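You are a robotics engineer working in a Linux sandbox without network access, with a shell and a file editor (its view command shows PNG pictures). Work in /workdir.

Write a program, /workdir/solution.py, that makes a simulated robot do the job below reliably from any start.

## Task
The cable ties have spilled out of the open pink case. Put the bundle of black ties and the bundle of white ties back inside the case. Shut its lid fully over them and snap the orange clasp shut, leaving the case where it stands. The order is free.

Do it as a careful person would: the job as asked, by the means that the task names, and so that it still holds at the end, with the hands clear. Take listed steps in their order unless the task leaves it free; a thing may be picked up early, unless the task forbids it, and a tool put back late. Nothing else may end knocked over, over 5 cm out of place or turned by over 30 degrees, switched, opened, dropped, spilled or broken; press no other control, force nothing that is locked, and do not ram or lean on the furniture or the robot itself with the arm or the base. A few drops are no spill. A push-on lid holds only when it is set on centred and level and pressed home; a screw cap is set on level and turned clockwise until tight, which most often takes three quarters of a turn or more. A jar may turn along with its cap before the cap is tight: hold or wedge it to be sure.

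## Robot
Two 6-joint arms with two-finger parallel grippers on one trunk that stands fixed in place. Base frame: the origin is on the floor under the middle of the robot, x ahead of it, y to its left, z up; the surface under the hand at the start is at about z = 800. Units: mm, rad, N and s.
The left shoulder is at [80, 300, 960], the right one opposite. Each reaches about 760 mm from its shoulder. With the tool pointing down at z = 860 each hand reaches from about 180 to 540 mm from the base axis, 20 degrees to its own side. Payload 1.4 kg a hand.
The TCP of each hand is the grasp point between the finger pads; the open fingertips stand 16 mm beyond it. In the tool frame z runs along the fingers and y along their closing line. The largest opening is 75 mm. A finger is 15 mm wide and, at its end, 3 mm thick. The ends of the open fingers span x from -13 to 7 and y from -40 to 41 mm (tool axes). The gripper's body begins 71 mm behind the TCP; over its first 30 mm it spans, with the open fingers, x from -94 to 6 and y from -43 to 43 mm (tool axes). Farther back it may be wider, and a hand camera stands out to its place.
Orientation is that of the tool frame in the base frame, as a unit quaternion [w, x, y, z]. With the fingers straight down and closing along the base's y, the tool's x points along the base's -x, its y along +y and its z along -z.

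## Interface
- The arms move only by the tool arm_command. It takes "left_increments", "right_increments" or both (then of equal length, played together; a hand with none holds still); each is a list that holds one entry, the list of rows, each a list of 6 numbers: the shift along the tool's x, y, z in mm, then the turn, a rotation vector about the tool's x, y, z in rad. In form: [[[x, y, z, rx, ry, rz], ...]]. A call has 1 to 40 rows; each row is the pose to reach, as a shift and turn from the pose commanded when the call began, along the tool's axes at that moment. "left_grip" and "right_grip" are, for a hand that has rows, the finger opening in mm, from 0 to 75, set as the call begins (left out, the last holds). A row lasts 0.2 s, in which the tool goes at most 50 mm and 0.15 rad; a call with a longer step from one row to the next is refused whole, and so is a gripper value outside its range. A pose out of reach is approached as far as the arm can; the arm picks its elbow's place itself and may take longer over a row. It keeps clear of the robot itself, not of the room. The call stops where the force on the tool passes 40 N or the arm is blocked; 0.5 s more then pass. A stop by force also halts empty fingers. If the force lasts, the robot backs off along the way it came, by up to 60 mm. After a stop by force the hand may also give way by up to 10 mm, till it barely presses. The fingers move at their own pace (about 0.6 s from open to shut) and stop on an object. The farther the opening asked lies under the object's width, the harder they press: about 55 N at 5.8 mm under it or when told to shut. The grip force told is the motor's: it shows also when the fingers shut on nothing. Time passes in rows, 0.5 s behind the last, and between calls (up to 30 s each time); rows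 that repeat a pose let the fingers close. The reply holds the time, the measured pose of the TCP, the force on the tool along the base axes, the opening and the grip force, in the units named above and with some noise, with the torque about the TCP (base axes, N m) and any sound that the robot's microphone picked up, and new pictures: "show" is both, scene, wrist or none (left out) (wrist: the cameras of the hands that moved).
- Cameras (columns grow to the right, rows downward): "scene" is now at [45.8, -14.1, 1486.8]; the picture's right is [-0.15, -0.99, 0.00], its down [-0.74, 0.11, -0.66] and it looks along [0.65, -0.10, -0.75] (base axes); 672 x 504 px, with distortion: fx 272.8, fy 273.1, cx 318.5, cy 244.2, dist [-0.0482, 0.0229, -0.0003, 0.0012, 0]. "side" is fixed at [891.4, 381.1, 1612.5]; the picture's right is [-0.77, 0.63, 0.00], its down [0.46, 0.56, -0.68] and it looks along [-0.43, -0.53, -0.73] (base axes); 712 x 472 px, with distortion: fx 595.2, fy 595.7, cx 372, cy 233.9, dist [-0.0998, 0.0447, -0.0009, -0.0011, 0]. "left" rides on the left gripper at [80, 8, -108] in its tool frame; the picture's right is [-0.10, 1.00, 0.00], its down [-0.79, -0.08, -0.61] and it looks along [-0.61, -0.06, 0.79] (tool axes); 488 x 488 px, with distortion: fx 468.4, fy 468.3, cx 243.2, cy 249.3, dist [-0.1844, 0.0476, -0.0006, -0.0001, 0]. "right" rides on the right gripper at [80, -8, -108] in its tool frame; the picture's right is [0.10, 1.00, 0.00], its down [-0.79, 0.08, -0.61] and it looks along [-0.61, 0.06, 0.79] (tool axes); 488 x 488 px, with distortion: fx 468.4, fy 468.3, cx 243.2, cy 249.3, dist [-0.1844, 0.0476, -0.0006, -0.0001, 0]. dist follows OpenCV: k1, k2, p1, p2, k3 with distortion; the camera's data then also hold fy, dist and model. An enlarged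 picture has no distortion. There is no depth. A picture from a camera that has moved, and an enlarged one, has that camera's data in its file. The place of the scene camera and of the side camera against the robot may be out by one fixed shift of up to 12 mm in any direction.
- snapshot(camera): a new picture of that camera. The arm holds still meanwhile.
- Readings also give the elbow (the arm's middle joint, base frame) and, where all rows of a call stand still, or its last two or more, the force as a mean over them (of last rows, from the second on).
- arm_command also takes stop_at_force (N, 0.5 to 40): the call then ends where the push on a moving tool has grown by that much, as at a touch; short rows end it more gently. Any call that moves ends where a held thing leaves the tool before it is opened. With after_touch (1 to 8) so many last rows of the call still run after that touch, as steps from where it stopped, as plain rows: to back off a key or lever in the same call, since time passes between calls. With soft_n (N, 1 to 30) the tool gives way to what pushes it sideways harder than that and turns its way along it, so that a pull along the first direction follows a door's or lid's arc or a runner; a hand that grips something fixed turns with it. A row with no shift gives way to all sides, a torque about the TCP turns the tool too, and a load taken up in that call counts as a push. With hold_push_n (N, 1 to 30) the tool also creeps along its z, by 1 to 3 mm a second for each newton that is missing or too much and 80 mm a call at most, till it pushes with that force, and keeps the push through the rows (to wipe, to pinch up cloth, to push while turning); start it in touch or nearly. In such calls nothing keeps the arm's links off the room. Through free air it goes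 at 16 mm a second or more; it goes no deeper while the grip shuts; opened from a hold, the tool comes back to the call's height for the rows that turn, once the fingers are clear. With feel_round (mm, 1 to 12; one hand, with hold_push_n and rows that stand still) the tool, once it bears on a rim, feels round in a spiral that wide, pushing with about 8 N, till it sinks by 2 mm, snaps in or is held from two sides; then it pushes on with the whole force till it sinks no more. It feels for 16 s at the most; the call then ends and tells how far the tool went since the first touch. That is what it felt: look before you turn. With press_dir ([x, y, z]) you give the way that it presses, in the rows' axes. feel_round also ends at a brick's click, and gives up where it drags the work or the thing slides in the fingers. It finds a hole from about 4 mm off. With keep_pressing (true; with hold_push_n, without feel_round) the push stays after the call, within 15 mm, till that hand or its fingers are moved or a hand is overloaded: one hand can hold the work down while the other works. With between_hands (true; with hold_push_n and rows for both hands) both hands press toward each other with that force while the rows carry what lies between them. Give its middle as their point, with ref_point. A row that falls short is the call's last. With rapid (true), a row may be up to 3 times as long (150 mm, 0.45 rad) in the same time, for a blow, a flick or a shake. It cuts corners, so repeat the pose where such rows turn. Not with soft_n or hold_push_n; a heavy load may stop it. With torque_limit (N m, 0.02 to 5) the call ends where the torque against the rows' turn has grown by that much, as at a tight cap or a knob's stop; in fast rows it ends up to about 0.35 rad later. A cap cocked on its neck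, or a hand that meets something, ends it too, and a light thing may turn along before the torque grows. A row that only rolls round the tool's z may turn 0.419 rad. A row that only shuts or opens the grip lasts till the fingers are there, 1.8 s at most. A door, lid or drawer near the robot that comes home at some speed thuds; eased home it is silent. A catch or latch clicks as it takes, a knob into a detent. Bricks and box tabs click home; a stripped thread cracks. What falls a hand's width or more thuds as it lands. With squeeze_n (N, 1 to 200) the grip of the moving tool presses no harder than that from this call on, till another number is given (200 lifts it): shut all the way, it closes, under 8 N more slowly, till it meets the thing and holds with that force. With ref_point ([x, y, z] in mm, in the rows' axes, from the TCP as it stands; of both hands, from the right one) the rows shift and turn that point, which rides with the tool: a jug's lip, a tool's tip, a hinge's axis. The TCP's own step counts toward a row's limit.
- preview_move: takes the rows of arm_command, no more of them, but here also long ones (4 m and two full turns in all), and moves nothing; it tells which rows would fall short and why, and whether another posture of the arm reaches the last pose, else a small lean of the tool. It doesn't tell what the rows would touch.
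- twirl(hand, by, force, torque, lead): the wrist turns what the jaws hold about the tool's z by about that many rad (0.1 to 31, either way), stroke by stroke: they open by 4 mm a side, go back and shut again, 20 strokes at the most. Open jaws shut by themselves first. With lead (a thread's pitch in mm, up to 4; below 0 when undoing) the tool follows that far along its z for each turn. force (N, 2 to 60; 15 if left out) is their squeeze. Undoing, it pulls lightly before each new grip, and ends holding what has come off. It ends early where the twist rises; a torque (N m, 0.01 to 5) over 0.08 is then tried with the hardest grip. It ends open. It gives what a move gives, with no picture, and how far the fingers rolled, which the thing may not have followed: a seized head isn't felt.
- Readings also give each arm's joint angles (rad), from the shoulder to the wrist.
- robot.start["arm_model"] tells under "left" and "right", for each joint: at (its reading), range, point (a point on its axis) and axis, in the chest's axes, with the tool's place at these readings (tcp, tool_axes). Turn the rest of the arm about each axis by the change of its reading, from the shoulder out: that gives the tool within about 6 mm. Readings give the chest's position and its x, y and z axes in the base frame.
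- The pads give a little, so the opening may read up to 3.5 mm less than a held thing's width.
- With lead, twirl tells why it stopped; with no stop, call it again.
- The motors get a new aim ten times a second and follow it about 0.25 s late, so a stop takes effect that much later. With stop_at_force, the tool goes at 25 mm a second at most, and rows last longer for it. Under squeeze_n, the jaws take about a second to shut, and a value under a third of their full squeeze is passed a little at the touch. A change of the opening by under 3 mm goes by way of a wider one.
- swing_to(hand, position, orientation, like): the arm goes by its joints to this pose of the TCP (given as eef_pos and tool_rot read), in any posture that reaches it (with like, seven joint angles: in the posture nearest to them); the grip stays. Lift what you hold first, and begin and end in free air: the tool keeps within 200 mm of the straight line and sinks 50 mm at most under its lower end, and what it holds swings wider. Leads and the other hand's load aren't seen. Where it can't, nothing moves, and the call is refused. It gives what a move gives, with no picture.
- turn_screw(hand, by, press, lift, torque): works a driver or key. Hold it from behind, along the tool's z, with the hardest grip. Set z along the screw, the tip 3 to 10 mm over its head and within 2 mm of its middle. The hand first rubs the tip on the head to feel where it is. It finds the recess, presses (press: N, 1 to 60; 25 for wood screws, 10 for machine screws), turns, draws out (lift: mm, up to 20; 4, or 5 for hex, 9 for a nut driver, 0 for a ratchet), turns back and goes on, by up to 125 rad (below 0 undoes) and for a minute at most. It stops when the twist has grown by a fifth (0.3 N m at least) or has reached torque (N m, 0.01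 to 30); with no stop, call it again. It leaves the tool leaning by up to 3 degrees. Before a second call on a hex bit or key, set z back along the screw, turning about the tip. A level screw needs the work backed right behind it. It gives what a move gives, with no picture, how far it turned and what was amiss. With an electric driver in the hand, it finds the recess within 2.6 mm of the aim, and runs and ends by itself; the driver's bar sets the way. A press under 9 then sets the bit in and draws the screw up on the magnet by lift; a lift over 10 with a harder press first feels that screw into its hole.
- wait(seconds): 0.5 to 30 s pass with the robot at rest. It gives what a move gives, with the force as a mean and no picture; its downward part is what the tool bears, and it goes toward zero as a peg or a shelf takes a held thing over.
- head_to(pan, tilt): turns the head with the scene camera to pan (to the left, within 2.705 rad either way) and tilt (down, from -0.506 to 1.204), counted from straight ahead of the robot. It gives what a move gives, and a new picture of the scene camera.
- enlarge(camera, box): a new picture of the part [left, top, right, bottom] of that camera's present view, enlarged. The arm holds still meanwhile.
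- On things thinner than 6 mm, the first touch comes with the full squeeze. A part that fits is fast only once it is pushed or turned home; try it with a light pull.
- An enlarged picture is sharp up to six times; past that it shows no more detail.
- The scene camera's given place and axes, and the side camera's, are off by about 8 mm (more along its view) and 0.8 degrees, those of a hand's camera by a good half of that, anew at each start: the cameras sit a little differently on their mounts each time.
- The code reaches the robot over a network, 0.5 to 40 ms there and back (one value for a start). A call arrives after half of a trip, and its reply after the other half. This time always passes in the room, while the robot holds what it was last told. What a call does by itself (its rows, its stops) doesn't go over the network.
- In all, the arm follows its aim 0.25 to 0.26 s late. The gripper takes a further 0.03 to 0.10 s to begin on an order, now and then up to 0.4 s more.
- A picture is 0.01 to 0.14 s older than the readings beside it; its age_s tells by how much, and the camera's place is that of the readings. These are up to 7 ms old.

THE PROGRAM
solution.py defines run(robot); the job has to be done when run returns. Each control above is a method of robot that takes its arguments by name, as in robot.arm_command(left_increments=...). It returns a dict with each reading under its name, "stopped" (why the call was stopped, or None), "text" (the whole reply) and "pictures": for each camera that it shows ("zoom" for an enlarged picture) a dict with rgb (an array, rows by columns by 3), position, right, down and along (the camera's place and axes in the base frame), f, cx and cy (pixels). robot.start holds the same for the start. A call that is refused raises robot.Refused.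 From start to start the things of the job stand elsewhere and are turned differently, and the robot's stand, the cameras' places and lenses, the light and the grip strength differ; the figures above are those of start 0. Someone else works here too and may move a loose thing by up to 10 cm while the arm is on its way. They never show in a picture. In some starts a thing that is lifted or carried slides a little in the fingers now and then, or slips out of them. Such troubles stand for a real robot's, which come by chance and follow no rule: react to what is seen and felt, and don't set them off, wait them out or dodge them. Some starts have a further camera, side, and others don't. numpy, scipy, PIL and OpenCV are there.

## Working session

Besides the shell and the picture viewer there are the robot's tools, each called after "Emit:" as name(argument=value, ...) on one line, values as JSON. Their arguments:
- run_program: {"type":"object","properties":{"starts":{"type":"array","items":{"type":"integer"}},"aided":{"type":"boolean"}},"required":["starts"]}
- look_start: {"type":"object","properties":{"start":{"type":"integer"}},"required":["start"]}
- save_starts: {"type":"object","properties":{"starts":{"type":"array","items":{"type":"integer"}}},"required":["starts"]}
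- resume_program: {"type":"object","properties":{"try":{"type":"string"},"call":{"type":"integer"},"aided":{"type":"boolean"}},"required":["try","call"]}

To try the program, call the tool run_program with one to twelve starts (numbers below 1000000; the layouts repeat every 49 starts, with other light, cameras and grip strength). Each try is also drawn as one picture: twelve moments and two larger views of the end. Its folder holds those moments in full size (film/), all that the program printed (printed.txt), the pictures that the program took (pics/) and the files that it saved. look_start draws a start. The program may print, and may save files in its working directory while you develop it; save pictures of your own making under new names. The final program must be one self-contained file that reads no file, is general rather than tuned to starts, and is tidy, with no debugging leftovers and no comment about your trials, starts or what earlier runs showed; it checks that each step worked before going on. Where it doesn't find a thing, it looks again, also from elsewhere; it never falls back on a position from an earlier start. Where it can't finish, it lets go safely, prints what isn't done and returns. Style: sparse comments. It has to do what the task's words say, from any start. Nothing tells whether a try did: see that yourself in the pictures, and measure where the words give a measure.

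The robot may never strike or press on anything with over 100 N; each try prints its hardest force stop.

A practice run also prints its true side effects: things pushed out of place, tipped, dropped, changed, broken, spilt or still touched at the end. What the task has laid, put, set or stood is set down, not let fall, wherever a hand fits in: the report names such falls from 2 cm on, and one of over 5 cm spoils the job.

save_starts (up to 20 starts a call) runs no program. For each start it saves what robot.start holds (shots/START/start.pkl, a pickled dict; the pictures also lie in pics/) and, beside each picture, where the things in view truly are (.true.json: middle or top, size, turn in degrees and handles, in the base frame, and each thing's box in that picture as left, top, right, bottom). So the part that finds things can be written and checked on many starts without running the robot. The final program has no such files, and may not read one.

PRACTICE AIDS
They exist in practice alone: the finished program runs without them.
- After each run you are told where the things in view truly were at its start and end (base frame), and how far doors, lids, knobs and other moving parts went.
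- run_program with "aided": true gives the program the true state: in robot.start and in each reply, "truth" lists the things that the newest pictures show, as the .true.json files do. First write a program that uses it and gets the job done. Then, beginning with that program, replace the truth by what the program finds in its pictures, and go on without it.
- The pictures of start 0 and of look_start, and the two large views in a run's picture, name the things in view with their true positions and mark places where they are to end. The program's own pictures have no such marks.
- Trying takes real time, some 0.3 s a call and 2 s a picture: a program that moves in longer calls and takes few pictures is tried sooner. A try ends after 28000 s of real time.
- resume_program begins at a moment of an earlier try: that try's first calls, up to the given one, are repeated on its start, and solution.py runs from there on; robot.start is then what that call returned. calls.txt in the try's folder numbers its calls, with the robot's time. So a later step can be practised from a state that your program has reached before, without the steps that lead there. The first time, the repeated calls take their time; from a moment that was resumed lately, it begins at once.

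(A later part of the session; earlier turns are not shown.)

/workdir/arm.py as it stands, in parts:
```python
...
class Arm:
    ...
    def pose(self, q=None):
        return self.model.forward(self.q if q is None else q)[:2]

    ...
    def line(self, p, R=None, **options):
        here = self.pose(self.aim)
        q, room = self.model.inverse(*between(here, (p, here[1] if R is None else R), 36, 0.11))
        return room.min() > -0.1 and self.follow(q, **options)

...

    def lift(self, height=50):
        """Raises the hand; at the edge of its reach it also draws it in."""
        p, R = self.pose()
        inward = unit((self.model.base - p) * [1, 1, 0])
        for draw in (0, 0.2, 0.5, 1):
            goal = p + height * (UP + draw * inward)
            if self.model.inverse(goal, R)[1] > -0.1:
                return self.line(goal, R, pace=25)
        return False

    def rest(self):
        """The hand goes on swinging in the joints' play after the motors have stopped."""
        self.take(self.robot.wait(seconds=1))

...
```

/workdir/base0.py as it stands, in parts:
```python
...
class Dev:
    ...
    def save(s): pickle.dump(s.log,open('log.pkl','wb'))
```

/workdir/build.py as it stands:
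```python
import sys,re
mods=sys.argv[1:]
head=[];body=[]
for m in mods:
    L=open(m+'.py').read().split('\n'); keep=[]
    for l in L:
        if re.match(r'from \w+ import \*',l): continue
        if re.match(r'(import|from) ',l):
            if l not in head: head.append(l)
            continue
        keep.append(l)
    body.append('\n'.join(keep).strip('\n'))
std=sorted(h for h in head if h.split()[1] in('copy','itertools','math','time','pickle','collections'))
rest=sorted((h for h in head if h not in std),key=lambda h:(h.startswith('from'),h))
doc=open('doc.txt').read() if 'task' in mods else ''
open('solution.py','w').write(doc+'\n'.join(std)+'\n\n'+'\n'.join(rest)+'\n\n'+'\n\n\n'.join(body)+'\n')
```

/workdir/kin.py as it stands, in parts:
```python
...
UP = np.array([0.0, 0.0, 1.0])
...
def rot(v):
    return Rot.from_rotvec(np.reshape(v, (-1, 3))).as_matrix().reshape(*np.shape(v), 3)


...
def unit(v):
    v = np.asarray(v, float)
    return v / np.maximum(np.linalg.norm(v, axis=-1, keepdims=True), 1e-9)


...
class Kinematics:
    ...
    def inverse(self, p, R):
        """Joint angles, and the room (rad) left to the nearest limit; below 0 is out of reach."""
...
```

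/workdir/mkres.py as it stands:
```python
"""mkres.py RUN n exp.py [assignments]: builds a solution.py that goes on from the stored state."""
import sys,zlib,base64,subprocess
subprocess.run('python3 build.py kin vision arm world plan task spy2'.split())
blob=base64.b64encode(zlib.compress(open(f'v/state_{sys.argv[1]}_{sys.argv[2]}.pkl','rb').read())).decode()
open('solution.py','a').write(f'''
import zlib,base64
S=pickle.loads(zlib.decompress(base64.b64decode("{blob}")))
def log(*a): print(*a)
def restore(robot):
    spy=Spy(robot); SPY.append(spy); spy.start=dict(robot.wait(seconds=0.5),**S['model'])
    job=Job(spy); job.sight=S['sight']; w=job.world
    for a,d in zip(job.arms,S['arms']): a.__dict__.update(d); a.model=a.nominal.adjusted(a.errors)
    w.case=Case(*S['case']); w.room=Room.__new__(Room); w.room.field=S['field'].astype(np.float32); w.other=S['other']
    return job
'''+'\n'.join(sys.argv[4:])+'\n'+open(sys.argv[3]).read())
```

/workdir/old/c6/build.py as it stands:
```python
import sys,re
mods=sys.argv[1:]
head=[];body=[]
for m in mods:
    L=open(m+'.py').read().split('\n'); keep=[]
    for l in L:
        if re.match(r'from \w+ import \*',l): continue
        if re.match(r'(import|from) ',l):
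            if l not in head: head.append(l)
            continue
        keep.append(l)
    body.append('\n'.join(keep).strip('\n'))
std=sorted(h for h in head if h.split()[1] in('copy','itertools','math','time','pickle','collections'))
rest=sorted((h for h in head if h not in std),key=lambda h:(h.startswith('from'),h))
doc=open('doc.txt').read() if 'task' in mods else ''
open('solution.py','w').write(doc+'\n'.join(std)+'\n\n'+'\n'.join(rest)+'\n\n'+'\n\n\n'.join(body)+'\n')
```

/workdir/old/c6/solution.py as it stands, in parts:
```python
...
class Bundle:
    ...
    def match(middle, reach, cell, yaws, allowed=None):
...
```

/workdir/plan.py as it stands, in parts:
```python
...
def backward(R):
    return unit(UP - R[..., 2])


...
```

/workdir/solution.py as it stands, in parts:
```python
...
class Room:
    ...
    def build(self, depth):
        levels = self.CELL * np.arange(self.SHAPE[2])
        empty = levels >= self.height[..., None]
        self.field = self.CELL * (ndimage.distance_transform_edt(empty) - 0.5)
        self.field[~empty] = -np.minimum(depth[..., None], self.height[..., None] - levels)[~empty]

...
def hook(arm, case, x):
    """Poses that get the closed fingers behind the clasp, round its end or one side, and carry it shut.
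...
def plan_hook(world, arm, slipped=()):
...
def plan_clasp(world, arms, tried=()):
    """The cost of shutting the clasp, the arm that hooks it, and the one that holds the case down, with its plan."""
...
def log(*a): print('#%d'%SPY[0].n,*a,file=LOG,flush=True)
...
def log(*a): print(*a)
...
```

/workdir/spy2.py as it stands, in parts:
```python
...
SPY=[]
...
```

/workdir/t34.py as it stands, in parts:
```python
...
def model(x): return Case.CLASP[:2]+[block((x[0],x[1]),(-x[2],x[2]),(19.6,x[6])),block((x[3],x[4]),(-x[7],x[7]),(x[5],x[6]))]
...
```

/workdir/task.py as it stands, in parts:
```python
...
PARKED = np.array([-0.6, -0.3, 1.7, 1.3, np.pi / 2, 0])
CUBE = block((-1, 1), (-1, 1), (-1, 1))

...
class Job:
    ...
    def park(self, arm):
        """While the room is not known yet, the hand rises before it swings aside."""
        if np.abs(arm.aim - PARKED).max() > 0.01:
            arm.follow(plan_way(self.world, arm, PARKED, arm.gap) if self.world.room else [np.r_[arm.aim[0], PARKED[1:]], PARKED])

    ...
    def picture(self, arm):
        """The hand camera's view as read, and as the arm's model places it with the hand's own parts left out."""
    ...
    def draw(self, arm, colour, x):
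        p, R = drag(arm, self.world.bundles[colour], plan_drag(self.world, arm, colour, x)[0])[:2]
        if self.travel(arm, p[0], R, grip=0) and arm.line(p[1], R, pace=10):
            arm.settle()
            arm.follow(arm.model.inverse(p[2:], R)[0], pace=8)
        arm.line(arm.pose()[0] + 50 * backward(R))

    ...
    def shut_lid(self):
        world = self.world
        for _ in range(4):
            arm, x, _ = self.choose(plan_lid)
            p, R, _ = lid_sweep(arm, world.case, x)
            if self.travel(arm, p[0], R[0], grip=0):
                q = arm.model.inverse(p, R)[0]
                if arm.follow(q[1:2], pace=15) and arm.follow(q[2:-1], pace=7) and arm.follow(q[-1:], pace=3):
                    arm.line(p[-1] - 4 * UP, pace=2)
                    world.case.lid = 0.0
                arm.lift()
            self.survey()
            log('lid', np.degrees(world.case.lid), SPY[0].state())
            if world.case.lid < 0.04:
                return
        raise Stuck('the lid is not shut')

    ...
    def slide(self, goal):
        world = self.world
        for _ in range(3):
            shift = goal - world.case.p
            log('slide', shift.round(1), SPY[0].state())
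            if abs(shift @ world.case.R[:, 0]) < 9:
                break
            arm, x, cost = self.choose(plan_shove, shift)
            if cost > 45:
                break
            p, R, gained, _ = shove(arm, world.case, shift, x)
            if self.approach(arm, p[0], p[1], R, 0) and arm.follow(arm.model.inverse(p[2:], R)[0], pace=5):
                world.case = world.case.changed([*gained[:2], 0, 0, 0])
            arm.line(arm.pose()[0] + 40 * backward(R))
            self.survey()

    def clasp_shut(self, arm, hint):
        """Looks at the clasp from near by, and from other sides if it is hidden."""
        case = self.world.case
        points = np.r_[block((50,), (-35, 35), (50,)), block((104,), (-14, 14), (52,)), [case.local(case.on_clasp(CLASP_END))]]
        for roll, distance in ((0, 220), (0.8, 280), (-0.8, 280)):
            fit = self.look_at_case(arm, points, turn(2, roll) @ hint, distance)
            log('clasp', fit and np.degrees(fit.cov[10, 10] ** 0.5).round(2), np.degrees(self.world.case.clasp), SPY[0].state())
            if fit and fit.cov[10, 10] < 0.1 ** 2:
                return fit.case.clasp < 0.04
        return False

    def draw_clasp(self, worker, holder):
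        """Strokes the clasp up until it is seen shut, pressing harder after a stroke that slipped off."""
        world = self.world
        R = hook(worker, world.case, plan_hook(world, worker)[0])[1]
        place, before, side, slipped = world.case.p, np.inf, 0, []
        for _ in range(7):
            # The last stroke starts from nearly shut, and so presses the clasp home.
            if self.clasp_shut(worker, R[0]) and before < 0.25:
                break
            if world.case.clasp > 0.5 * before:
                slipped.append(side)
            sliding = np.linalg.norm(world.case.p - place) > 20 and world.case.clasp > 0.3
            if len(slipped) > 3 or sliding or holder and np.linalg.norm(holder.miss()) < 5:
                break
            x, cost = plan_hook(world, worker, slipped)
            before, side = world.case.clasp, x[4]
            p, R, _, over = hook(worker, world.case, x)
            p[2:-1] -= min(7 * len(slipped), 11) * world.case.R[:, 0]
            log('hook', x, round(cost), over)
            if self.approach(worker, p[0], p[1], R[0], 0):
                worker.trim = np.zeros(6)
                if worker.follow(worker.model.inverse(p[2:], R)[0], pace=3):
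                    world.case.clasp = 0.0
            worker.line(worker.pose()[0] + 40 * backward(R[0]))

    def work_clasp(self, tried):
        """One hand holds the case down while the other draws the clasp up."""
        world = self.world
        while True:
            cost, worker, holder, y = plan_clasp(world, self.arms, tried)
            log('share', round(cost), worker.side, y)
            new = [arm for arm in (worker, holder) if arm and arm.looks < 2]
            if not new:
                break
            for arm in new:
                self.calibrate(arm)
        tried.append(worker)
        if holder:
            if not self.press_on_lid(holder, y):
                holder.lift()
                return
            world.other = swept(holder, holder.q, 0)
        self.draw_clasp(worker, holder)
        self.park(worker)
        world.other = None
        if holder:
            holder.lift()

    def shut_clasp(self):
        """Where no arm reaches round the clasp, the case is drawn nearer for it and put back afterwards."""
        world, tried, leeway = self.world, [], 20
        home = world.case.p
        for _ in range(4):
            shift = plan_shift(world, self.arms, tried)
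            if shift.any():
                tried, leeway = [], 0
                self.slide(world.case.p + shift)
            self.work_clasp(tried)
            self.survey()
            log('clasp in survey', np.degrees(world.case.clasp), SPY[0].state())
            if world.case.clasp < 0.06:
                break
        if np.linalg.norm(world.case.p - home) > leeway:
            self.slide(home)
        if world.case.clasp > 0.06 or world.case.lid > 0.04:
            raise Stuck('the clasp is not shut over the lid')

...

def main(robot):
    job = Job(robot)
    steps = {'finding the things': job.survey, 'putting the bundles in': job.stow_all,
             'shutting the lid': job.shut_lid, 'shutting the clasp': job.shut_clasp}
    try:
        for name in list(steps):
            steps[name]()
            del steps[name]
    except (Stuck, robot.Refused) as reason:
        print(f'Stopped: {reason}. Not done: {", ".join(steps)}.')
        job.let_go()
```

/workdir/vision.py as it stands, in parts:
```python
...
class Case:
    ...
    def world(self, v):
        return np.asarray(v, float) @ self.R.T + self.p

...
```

```bash
cd /workdir && cp -r old/c12 /tmp/c12 2>/dev/null; mkdir -p old/c13 && cp kin.py vision.py arm.py world.py plan.py task.py old/c13/ && python3 - <<'E'
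import re
s=open('arm.py').read()
a=s.index('    def lift(self'); b=s.index('    def rest(self')
s=s[:a]+'''    def lift(self, by=50 * UP):
        """Raises the hand; at the edge of its reach the wrist stays back, so that the tool leans a little."""
        p, R = self.pose()
        leaning = rot(np.outer([0, 0.06, 0.12, 0.24], unit(np.cross(p - self.model.base, UP)))) @ R
        room = self.model.inverse(p + by, leaning)[1]
        return self.line(p + by, leaning[np.minimum(room, -0.03).argmax()], pace=25)

'''+s[b:]
open('arm.py','w').write(s)
s=open('task.py').read()
s=s.replace("arm.line(arm.pose()[0] + 50 * backward(R))","arm.lift(50 * backward(R))")
s=s.replace("arm.line(arm.pose()[0] + 40 * backward(R))","arm.lift(40 * backward(R))")
s=s.replace("worker.line(worker.pose()[0] + 40 * backward(R[0]))","worker.lift(40 * backward(R[0]))")
s=s.replace("""            # The last stroke starts from nearly shut, and so presses the clasp home.
            if self.clasp_shut(worker, R[0]) and before < 0.25:
                break
            if world.case.clasp > 0.5 * before:
""","""            if self.clasp_shut(worker, R[0]):
                break
            if world.case.clasp > 0.5 * before:
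""")
s=s.replace("p[2:-1] -= min(7 * len(slipped), 11) * world.case.R[:, 0]","p[2:-1] -= min(7 * len(slipped), 11, 40 * before) * world.case.R[:, 0]")
open('task.py','w').write(s)
E
diff old/c13/task.py task.py; python3 t72.py | tail -32 | cut -c1-230
```

```text
260c260
<         arm.line(arm.pose()[0] + 50 * backward(R))
---
>         arm.lift(50 * backward(R))
361c361
<             arm.line(arm.pose()[0] + 40 * backward(R))
---
>             arm.lift(40 * backward(R))
381,382c381
<             # The last stroke starts from nearly shut, and so presses the clasp home.
<             if self.clasp_shut(worker, R[0]) and before < 0.25:
---
>             if self.clasp_shut(worker, R[0]):
392c391
<             p[2:-1] -= min(7 * len(slipped), 11) * world.case.R[:, 0]
---
>             p[2:-1] -= min(7 * len(slipped), 11, 40 * before) * world.case.R[:, 0]
398c397
<             worker.line(worker.pose()[0] + 40 * backward(R[0]))
---
>             worker.lift(40 * backward(R[0]))
038_start26 | 70.0(70) [s1 c11 o1.2] 11.0(12) [s0 c3 o0.6] 0.0(1)
038_start27 | | 70.0(74) [s1 c26 o0.7] 70.0(74) 70.0(73) [s1 c33 o0.7] 70.0(72) [s1 c42 o0.7] 70.0(71) | 70.0(71) [s0 c9 o1.0] 0.0(0) [s0 c2 o0.5] 0.1(0) 0.1(20) [s1 c7 o0.6] 0.0(2) [s-1 c5 o0.6] 0.0(3) [s1 c6 o0.5] 0.0(2)
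038_start34 | | 70.0(71) [s0 c3 o0.6] 12.7(15) [s0 c2 o0.6] 0.0(1) [s0 c2 o0.4] 0.0(1)
038_start36 | 70.0(71) [s0 c3 o0.6] 23.9(25) [s0 c3 o0.0] 49.0(50) [s1 c6 o0.2] 56.6(57) [s-1 c8 o0.1] 64.7(55) | 64.8(67) [s0 c3 o0.6] 21.8(23) [s0 c3 o0.2] 56.9(57) [s1 c6 o0.5] 70.0(71) [s0 c31 o0.6] 51.4(53) [s0 c60 o0.3] 70.0
038_start37 | | 70.0(71) [s0 c4 o0.6] 6.5(7) [s0 c2 o0.4] 0.0(1)
038_start39 | | 70.0(71) [s0 c5 o0.5] 6.3(6) [s0 c3 o0.0] 5.5(7) [s1 c6 o0.0] 1.6(3) [s-1 c7 o0.0] 0.0(0)
038_start41 | | 70.0(70) [s0 c4 o0.6] 0.0(0) [s0 c3 o0.6] 0.2(2) [s-1 c6 o0.6] 0.0(2)
038_start45 | | 70.0(72) [s0 c4 o0.6] 11.9(13) [s0 c3 o0.0] 0.0(1)
038_start60 | 70.0(72) [s0 c5 o0.6] 4.5(5) [s0 c2 o0.6] 0.0(1)
038_start67 | | 70.0(70) [s0 c4 o0.6] 12.5(0) 12.6(13) [s0 c3 o0.5] 12.6(14) [s1 c6 o0.6] 12.6(14) [s-1 c6 o0.0] 12.7(13) | 12.7(14) [s0 c2 o0.6] 0.0(-4)
042_start0 | | 70.0(68) [s0 c18 o2.0] 0.0(1) [s0 c2 o0.7] 0.0(2)
042_start11 | 70.0(71) [s0 c6 o0.9] 0.0(1) [s0 c3 o0.7] 0.0(1)
042_start14 | | 70.0(70) [s0 c5 o0.8] 0.0(2) [s0 c3 o0.8] 0.0(1)
042_start2 | | 70.0(71) [s0 c5 o0.8] 5.8(6) [s0 c4 o0.0] 0.0(0)
042_start21 | 70.0(74) [s0 c7 o1.2] 0.0(2) [s0 c2 o0.4] 0.0(1)
042_start23 | | 70.0(76) [s1 c33 o1.7] 70.0(75) [s1 c37 o1.7] 70.0(74) [s-1 c40 o1.9] 70.0(73) | 70.0(75) [s1 c18 o1.7] 70.0(74) [s0 c12 o2.0] 0.0(-2) [s0 c1 o0.7] 0.0(0)
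042_start27 | | 70.0(72) [s1 c41 o1.0] 70.0(69) [s1 c53 o1.0] 70.0(70) [s-1 c56 o0.2] 70.0(71) | 70.0(72) [s1 c10 o0.8] 0.0(1) [s0 c1 o0.6] 1.1(4) [s-1 c5 o0.0] 36.3(38) [s1 c8 o0.8] 0.0(1) [s1 c5 o0.8] 0.0(3)
042_start31 | | 70.0(72) [s-1 c9 o0.8] 22.4(24) [s-1 c8 o0.8] 8.6(10) [s-1 c7 o0.7] 0.0(0)
042_start36 | 70.0(72) [s0 c6 o0.8] 18.4(20) [s0 c5 o0.1] 0.0(1) [s0 c5 o0.0] 0.0(1)
042_start39 | | 70.0(70) [s0 c5 o0.8] 2.9(4) [s0 c4 o0.0] 0.0(1)
042_start67 | | 70.0(70) [s0 c5 o0.8] 6.2(7) [s0 c2 o0.8] 3.3(5) [s1 c5 o0.8] 0.0(1)
043_start15 | | 70.0(71) [s0 c19 o1.8] 69.6(70) [s1 c24 o1.3] 59.8(17) [s1 c10 o1.1] 59.0(61) [s0 c26 o1.6] 56.2(56) | 56.3(56) [s1 c15 o1.3] 49.1(49) [s0 c18 o1.4] 7.3(8) [s0 c4 o0.8] 0.1(1)
043_start23 | | 70.0(74) [s0 c26 o2.0] 2.8(0) [s0 c1 o0.8] 0.0(1)
043_start25 | 70.0(76) [s0 c31 o2.1] 0.0(1) [s0 c1 o0.8] 0.0(2)
043_start27 | | 70.0(70) [s0 c7 o1.0] 0.0(1) [s0 c2 o0.8] 0.1(3) [s1 c5 o0.8] 0.0(2)
043_start33 | | 70.0(71) [s0 c17 o2.0] 0.0(-0) [s0 c1 o0.8] 0.0(0)
043_start35 | | 70.0(9) 70.0(16) [s1 c14 o1.2] 70.0(21) 70.0(65) [s1 c37 o1.2] 44.5(44) [s1 c31 o1.3] 29.5(30) [s1 c27 o1.3] 14.1(14) [s0 c10 o1.2] 2.0(3) [s0 c6 o0.9] 0.0(1)
043_start40 | 70.0(71) [s-1 c16 o0.7] 43.1(43) [s-1 c12 o0.6] 31.0(32) [s-1 c11 o0.5] 23.8(24) [s-1 c17 o0.5] 17.7(18) [s-1 c23 o0.5] 10.8(11) | 10.8(11) [s0 c2 o0.8] 0.0(1)
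043_start43 | 70.0(74) [s0 c29 o2.0] 0.0(-0) [s0 c2 o0.8] 0.0(0) 0.0(0) 0.0(-1)
043_start44 | 70.0(71) [s0 c13 o2.0] 0.0(-0) [s0 c2 o0.7] 0.0(1)
043_start46 | | 70.0(73) [s0 c16 o1.9] 58.0(61) [s0 c13 o1.7] 54.4(57) [s0 c19 o1.6] 50.9(54) [s0 c27 o1.6] 40.6(41) [s1 c15 o1.3] 24.9(27) [s1 c13 o1.3] 15.6(18) [s1 c12 o1.2] | 11.7(13) [s0 c2 o0.8] 0.1(2)
043_start5 | 70.0(73) [s1 c9 o0.7] 12.7(13) [s0 c2 o0.8] 0.4(1)
```

```bash
cd /workdir && cat > exp15.py <<'E'
def run(robot):
    job=restore(robot)
    try:
        job.draw_clasp(job.arms[W],job.arms[1-W]); job.park(job.arms[W])
    finally: SPY[0].save()
E
python3 mkres.py 043_start46 101 exp15.py W=0
```

```text
(no output)
```

Emit:
resume_program(try="043_start46", call=101, aided=true)

```text
start 46: the program ran to its end; ended at 397 s after 54 calls; force stops 0; side effects: tie case lid is still touched; picture: runs/046_start46/film.png
truly, at the start (base frame, mm): black cable tie bundle middle [372.0, 24.0, 806.0], turned 43.0 degrees; pink case middle [547.0, -126.0, 818.0], turned -89.0 degrees; white cable tie bundle middle [530.0, 24.0, 806.0], turned 22.0 degrees; pink case lid middle [630.0, -126.0, 889.0], turned to 110.0 degrees (shut 0.0, open 110.0); orange case clasp middle [548.0, -238.0, 815.0], turned to 70.0 degrees (shut 0.0, open 70.0); wound stator middle [420.0, -329.0, 824.0], turned 178.0 degrees; wound stator middle [464.0, -330.0, 861.0], turned -92.0 degrees; green pen middle [342.0, 258.0, 804.0], turned -110.0 degrees; wound stator middle [508.0, -329.0, 898.0], turned 179.0 degrees; wound stator middle [419.0, -421.0, 861.0], turned -88.0 degrees; wound stator middle [508.0, -330.0, 824.0], turned -89.0 degrees; wound stator middle [375.0, -422.0, 824.0], turned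 179.0 degrees; wound stator middle [463.0, -422.0, 898.0], turned -180.0 degrees; wound stator middle [463.0, -422.0, 824.0], turned 179.0 degrees; wound stator middle [552.0, -329.0, 861.0], turned 179.0 degrees; wound stator middle [507.0, -423.0, 861.0], turned 178.0 degrees
truly, at the end (base frame, mm): black cable tie bundle middle [530.0, -131.0, 810.0], turned -90.0 degrees; pink case middle [548.0, -127.0, 818.0], turned -90.0 degrees; white cable tie bundle middle [569.0, -132.0, 810.0], turned 85.0 degrees; pink case lid middle [548.0, -128.0, 841.0], turned to -0.0 degrees (shut 0.0, open 110.0); orange case clasp middle [548.0, -231.0, 829.0], turned to 0.0 degrees (shut 0.0, open 70.0); wound stator middle [422.0, -513.0, 898.0], turned 179.0 degrees; wound stator middle [552.0, -329.0, 861.0], turned 179.0 degrees; wound stator middle [379.0, -514.0, 861.0], turned 179.0 degrees; wound stator middle [508.0, -329.0, 898.0], turned 179.0 degrees; wound stator middle [508.0, -330.0, 824.0], turned -89.0 degrees; wound stator middle [596.0, -329.0, 824.0], turned -90.0 degrees; wound stator middle [466.0, -515.0, 935.0], turned 178.0 degrees; wound stator middle [596.0, -329.0, 898.0], turned -88.0 degrees; wound stator middle [464.0, -330.0, 861.0], turned -92.0 degrees; wound stator middle [552.0, -331.0, 935.0], turned 180.0 degrees; wound stator middle [419.0, -421.0, 861.0], turned -88.0 degrees
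truly, parts that move: pink case lid turns from 0 (shut) to 110 (open) degrees: 110 at the start, -0 to 110 on the way, -0 at the end; orange case clasp turns from 0 (shut) to 70 (open) degrees: 70 at the start, 0 to 70 on the way, 0 at the end; black-grip vice lever turns from 0 (shut) to 100 (open) degrees: 0 at the start, 0 to 0 on the way, 0 at the end
look case 452 1.0 [0.2 1.6 0. ] [-1.5 72.2] gaze -0.82
clasp 1.25 72.22926664102212 case d[0. 0. 0.] dyaw 0.0 tilt 0 lid -0.0 clasp 70.0
hook [12.    0.21 -0.45 -0.06 -0.08  9.7 ] 16 1.9004051945964548
look case 528 1.0 [-1.4  0.7  0. ] [-0.1 17.7] gaze -0.74
clasp 0.57 17.665983269179247 case d[1. 0. 0.] dyaw 0.0 tilt 0 lid -0.0 clasp 17.1
hook [12.    0.21 -0.28 -0.06  0.23 10.35] 3 0.8123737411013815
look case 340 1.0 [ 2.3 -2.8  0. ] [-0.5  2.5] gaze -0.82
clasp 0.51 2.516783754425448 case d[1. 0. 0.] dyaw 0.0 tilt 0 lid -0.0 clasp 0.1
hook [12.    0.29 -0.44 -0.25 -0.38 10.89] 2 0.7837022442746344
look case 316 0.99 [-1.   2.6  0. ] [0.1 4.3] gaze -0.83
clasp 0.67 4.25500996850049 case d[1. 0. 0.] dyaw 0.0 tilt 0 lid -0.0 clasp 1.9
hook [12.    0.34 -0.52  0.21 -0.33 10.81] 6 0.7618125142452011
look case 428 1.0 [ 0.9 -2.5  0. ] [0.4 3.6] gaze -0.82
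clasp 0.48 3.577106356719748 case d[1. 0. 0.] dyaw 0.0 tilt 0 lid -0.0 clasp 1.4
hook [11.95  1.01 -0.34  0.05  1.08  8.06] 10 0.9525301530430704
look case 652 1.0 [-0.3  2.9  0. ] [0.2 1.3] gaze -0.78
clasp 0.66 1.3442372208304663 case d[1. 0. 0.] dyaw 0.0 tilt 0 lid -0.0 clasp 0.0
```

```bash
cd /workdir && python3 - <<'E'
s=open('task.py').read()
s=s.replace("return fit.case.clasp < 0.04","return fit.case.clasp < CLASP_SHUT")
s=s.replace("world.case.clasp < 0.06","world.case.clasp < CLASP_SHUT")
s=s.replace("if world.case.clasp > 0.06 or world.case.lid > 0.04:","if world.case.clasp > CLASP_SHUT or world.case.lid > LID_SHUT:")
s=s.replace("if world.case.lid < 0.04:","if world.case.lid < LID_SHUT:")
s=s.replace("CUBE = block","LID_SHUT, CLASP_SHUT = 0.04, 0.056\nCUBE = block")
s=s.replace("except (Stuck, robot.Refused) as reason:","except (Stuck, robot.Refused, np.linalg.LinAlgError, cv2.error) as reason:")
open('task.py','w').write(s)
open('doc.txt','w').write('''"""Puts both bundles of cable ties into the pink case, then shuts its lid and its clasp.

The head camera finds the case, the bundles and the obstacles. The case's known shape calibrates each arm through
its hand camera. Every move is searched for within reach and clear of the room, and checked in a new picture.
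Units are mm and rad, in the base frame.
"""
''')
E
cat > final.py <<'E'
"""Builds the final solution.py: no logging, run() as the entry point."""
import subprocess,re,ast
subprocess.run('python3 build.py kin vision arm world plan task'.split())
s=open('solution.py').read()
s='\n'.join(l for l in s.split('\n') if not re.match(r'\s*log\(',l))
for a,b in (("def main(robot)","def run(robot)"),
            ("x, cost = plan_hook(world, worker, slipped)","x = plan_hook(world, worker, slipped)[0]"),
            ("p, R, _, over = hook(worker, world.case, x)\n            p[2:-1]","p, R = hook(worker, world.case, x)[:2]\n            p[2:-1]"),
            ("cost, worker, holder, y = plan_clasp(world, self.arms, tried)","_, worker, holder, y = plan_clasp(world, self.arms, tried)")):
    assert s.count(a)==1,a
    s=s.replace(a,b)
assert 'SPY' not in s and 'log(' not in s
open('solution.py','w').write(s)
t=ast.parse(s)
for f in ast.walk(t):
    if isinstance(f,ast.FunctionDef):
        st={n.id for n in ast.walk(f) if isinstance(n,ast.Name) and isinstance(n.ctx,ast.Store)}|{a.arg for a in f.args.args}
        ld={n.id for n in ast.walk(f) if isinstance(n,ast.Name) and isinstance(n.ctx,ast.Load)}
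        if st-ld-{'_','self'}: print('unused in',f.name,st-ld-{'_','self'})
words=re.findall(r'\w+',s)
for n in ast.walk(t):
    name=n.name if isinstance(n,(ast.FunctionDef,ast.ClassDef)) else n.attr if isinstance(n,ast.Attribute) and isinstance(n.ctx,ast.Store) else n.id if isinstance(n,ast.Name) and isinstance(n.ctx,ast.Store) else None
    if name and words.count(name)<2 and name not in('run','_'): print('only once:',name)
print(len(s.split('\n')),'lines; longest',max(map(len,s.split('\n'))))
E
python3 final.py; head -20 solution.py; awk 'length>125' solution.py | wc -l; python3 build.py kin vision arm world plan task spy2 exp10
```

```text
1614 lines; longest 144
"""Puts both bundles of cable ties into the pink case, then shuts its lid and its clasp.

The head camera finds the case, the bundles and the obstacles. The case's known shape calibrates each arm through
its hand camera. Every move is searched for within reach and clear of the room, and checked in a new picture.
Units are mm and rad, in the base frame.
"""
import copy

import cv2
import numpy as np
from scipy import ndimage
from scipy.spatial.distance import cdist
from scipy.spatial.transform import Rotation as Rot

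TABLE = 800.0
UP = np.array([0.0, 0.0, 1.0])
DOWN_TOOL = np.diag([-1.0, 1.0, -1.0])
JOINTS = [0, 1, 3, 4, 5, 6]


15
```

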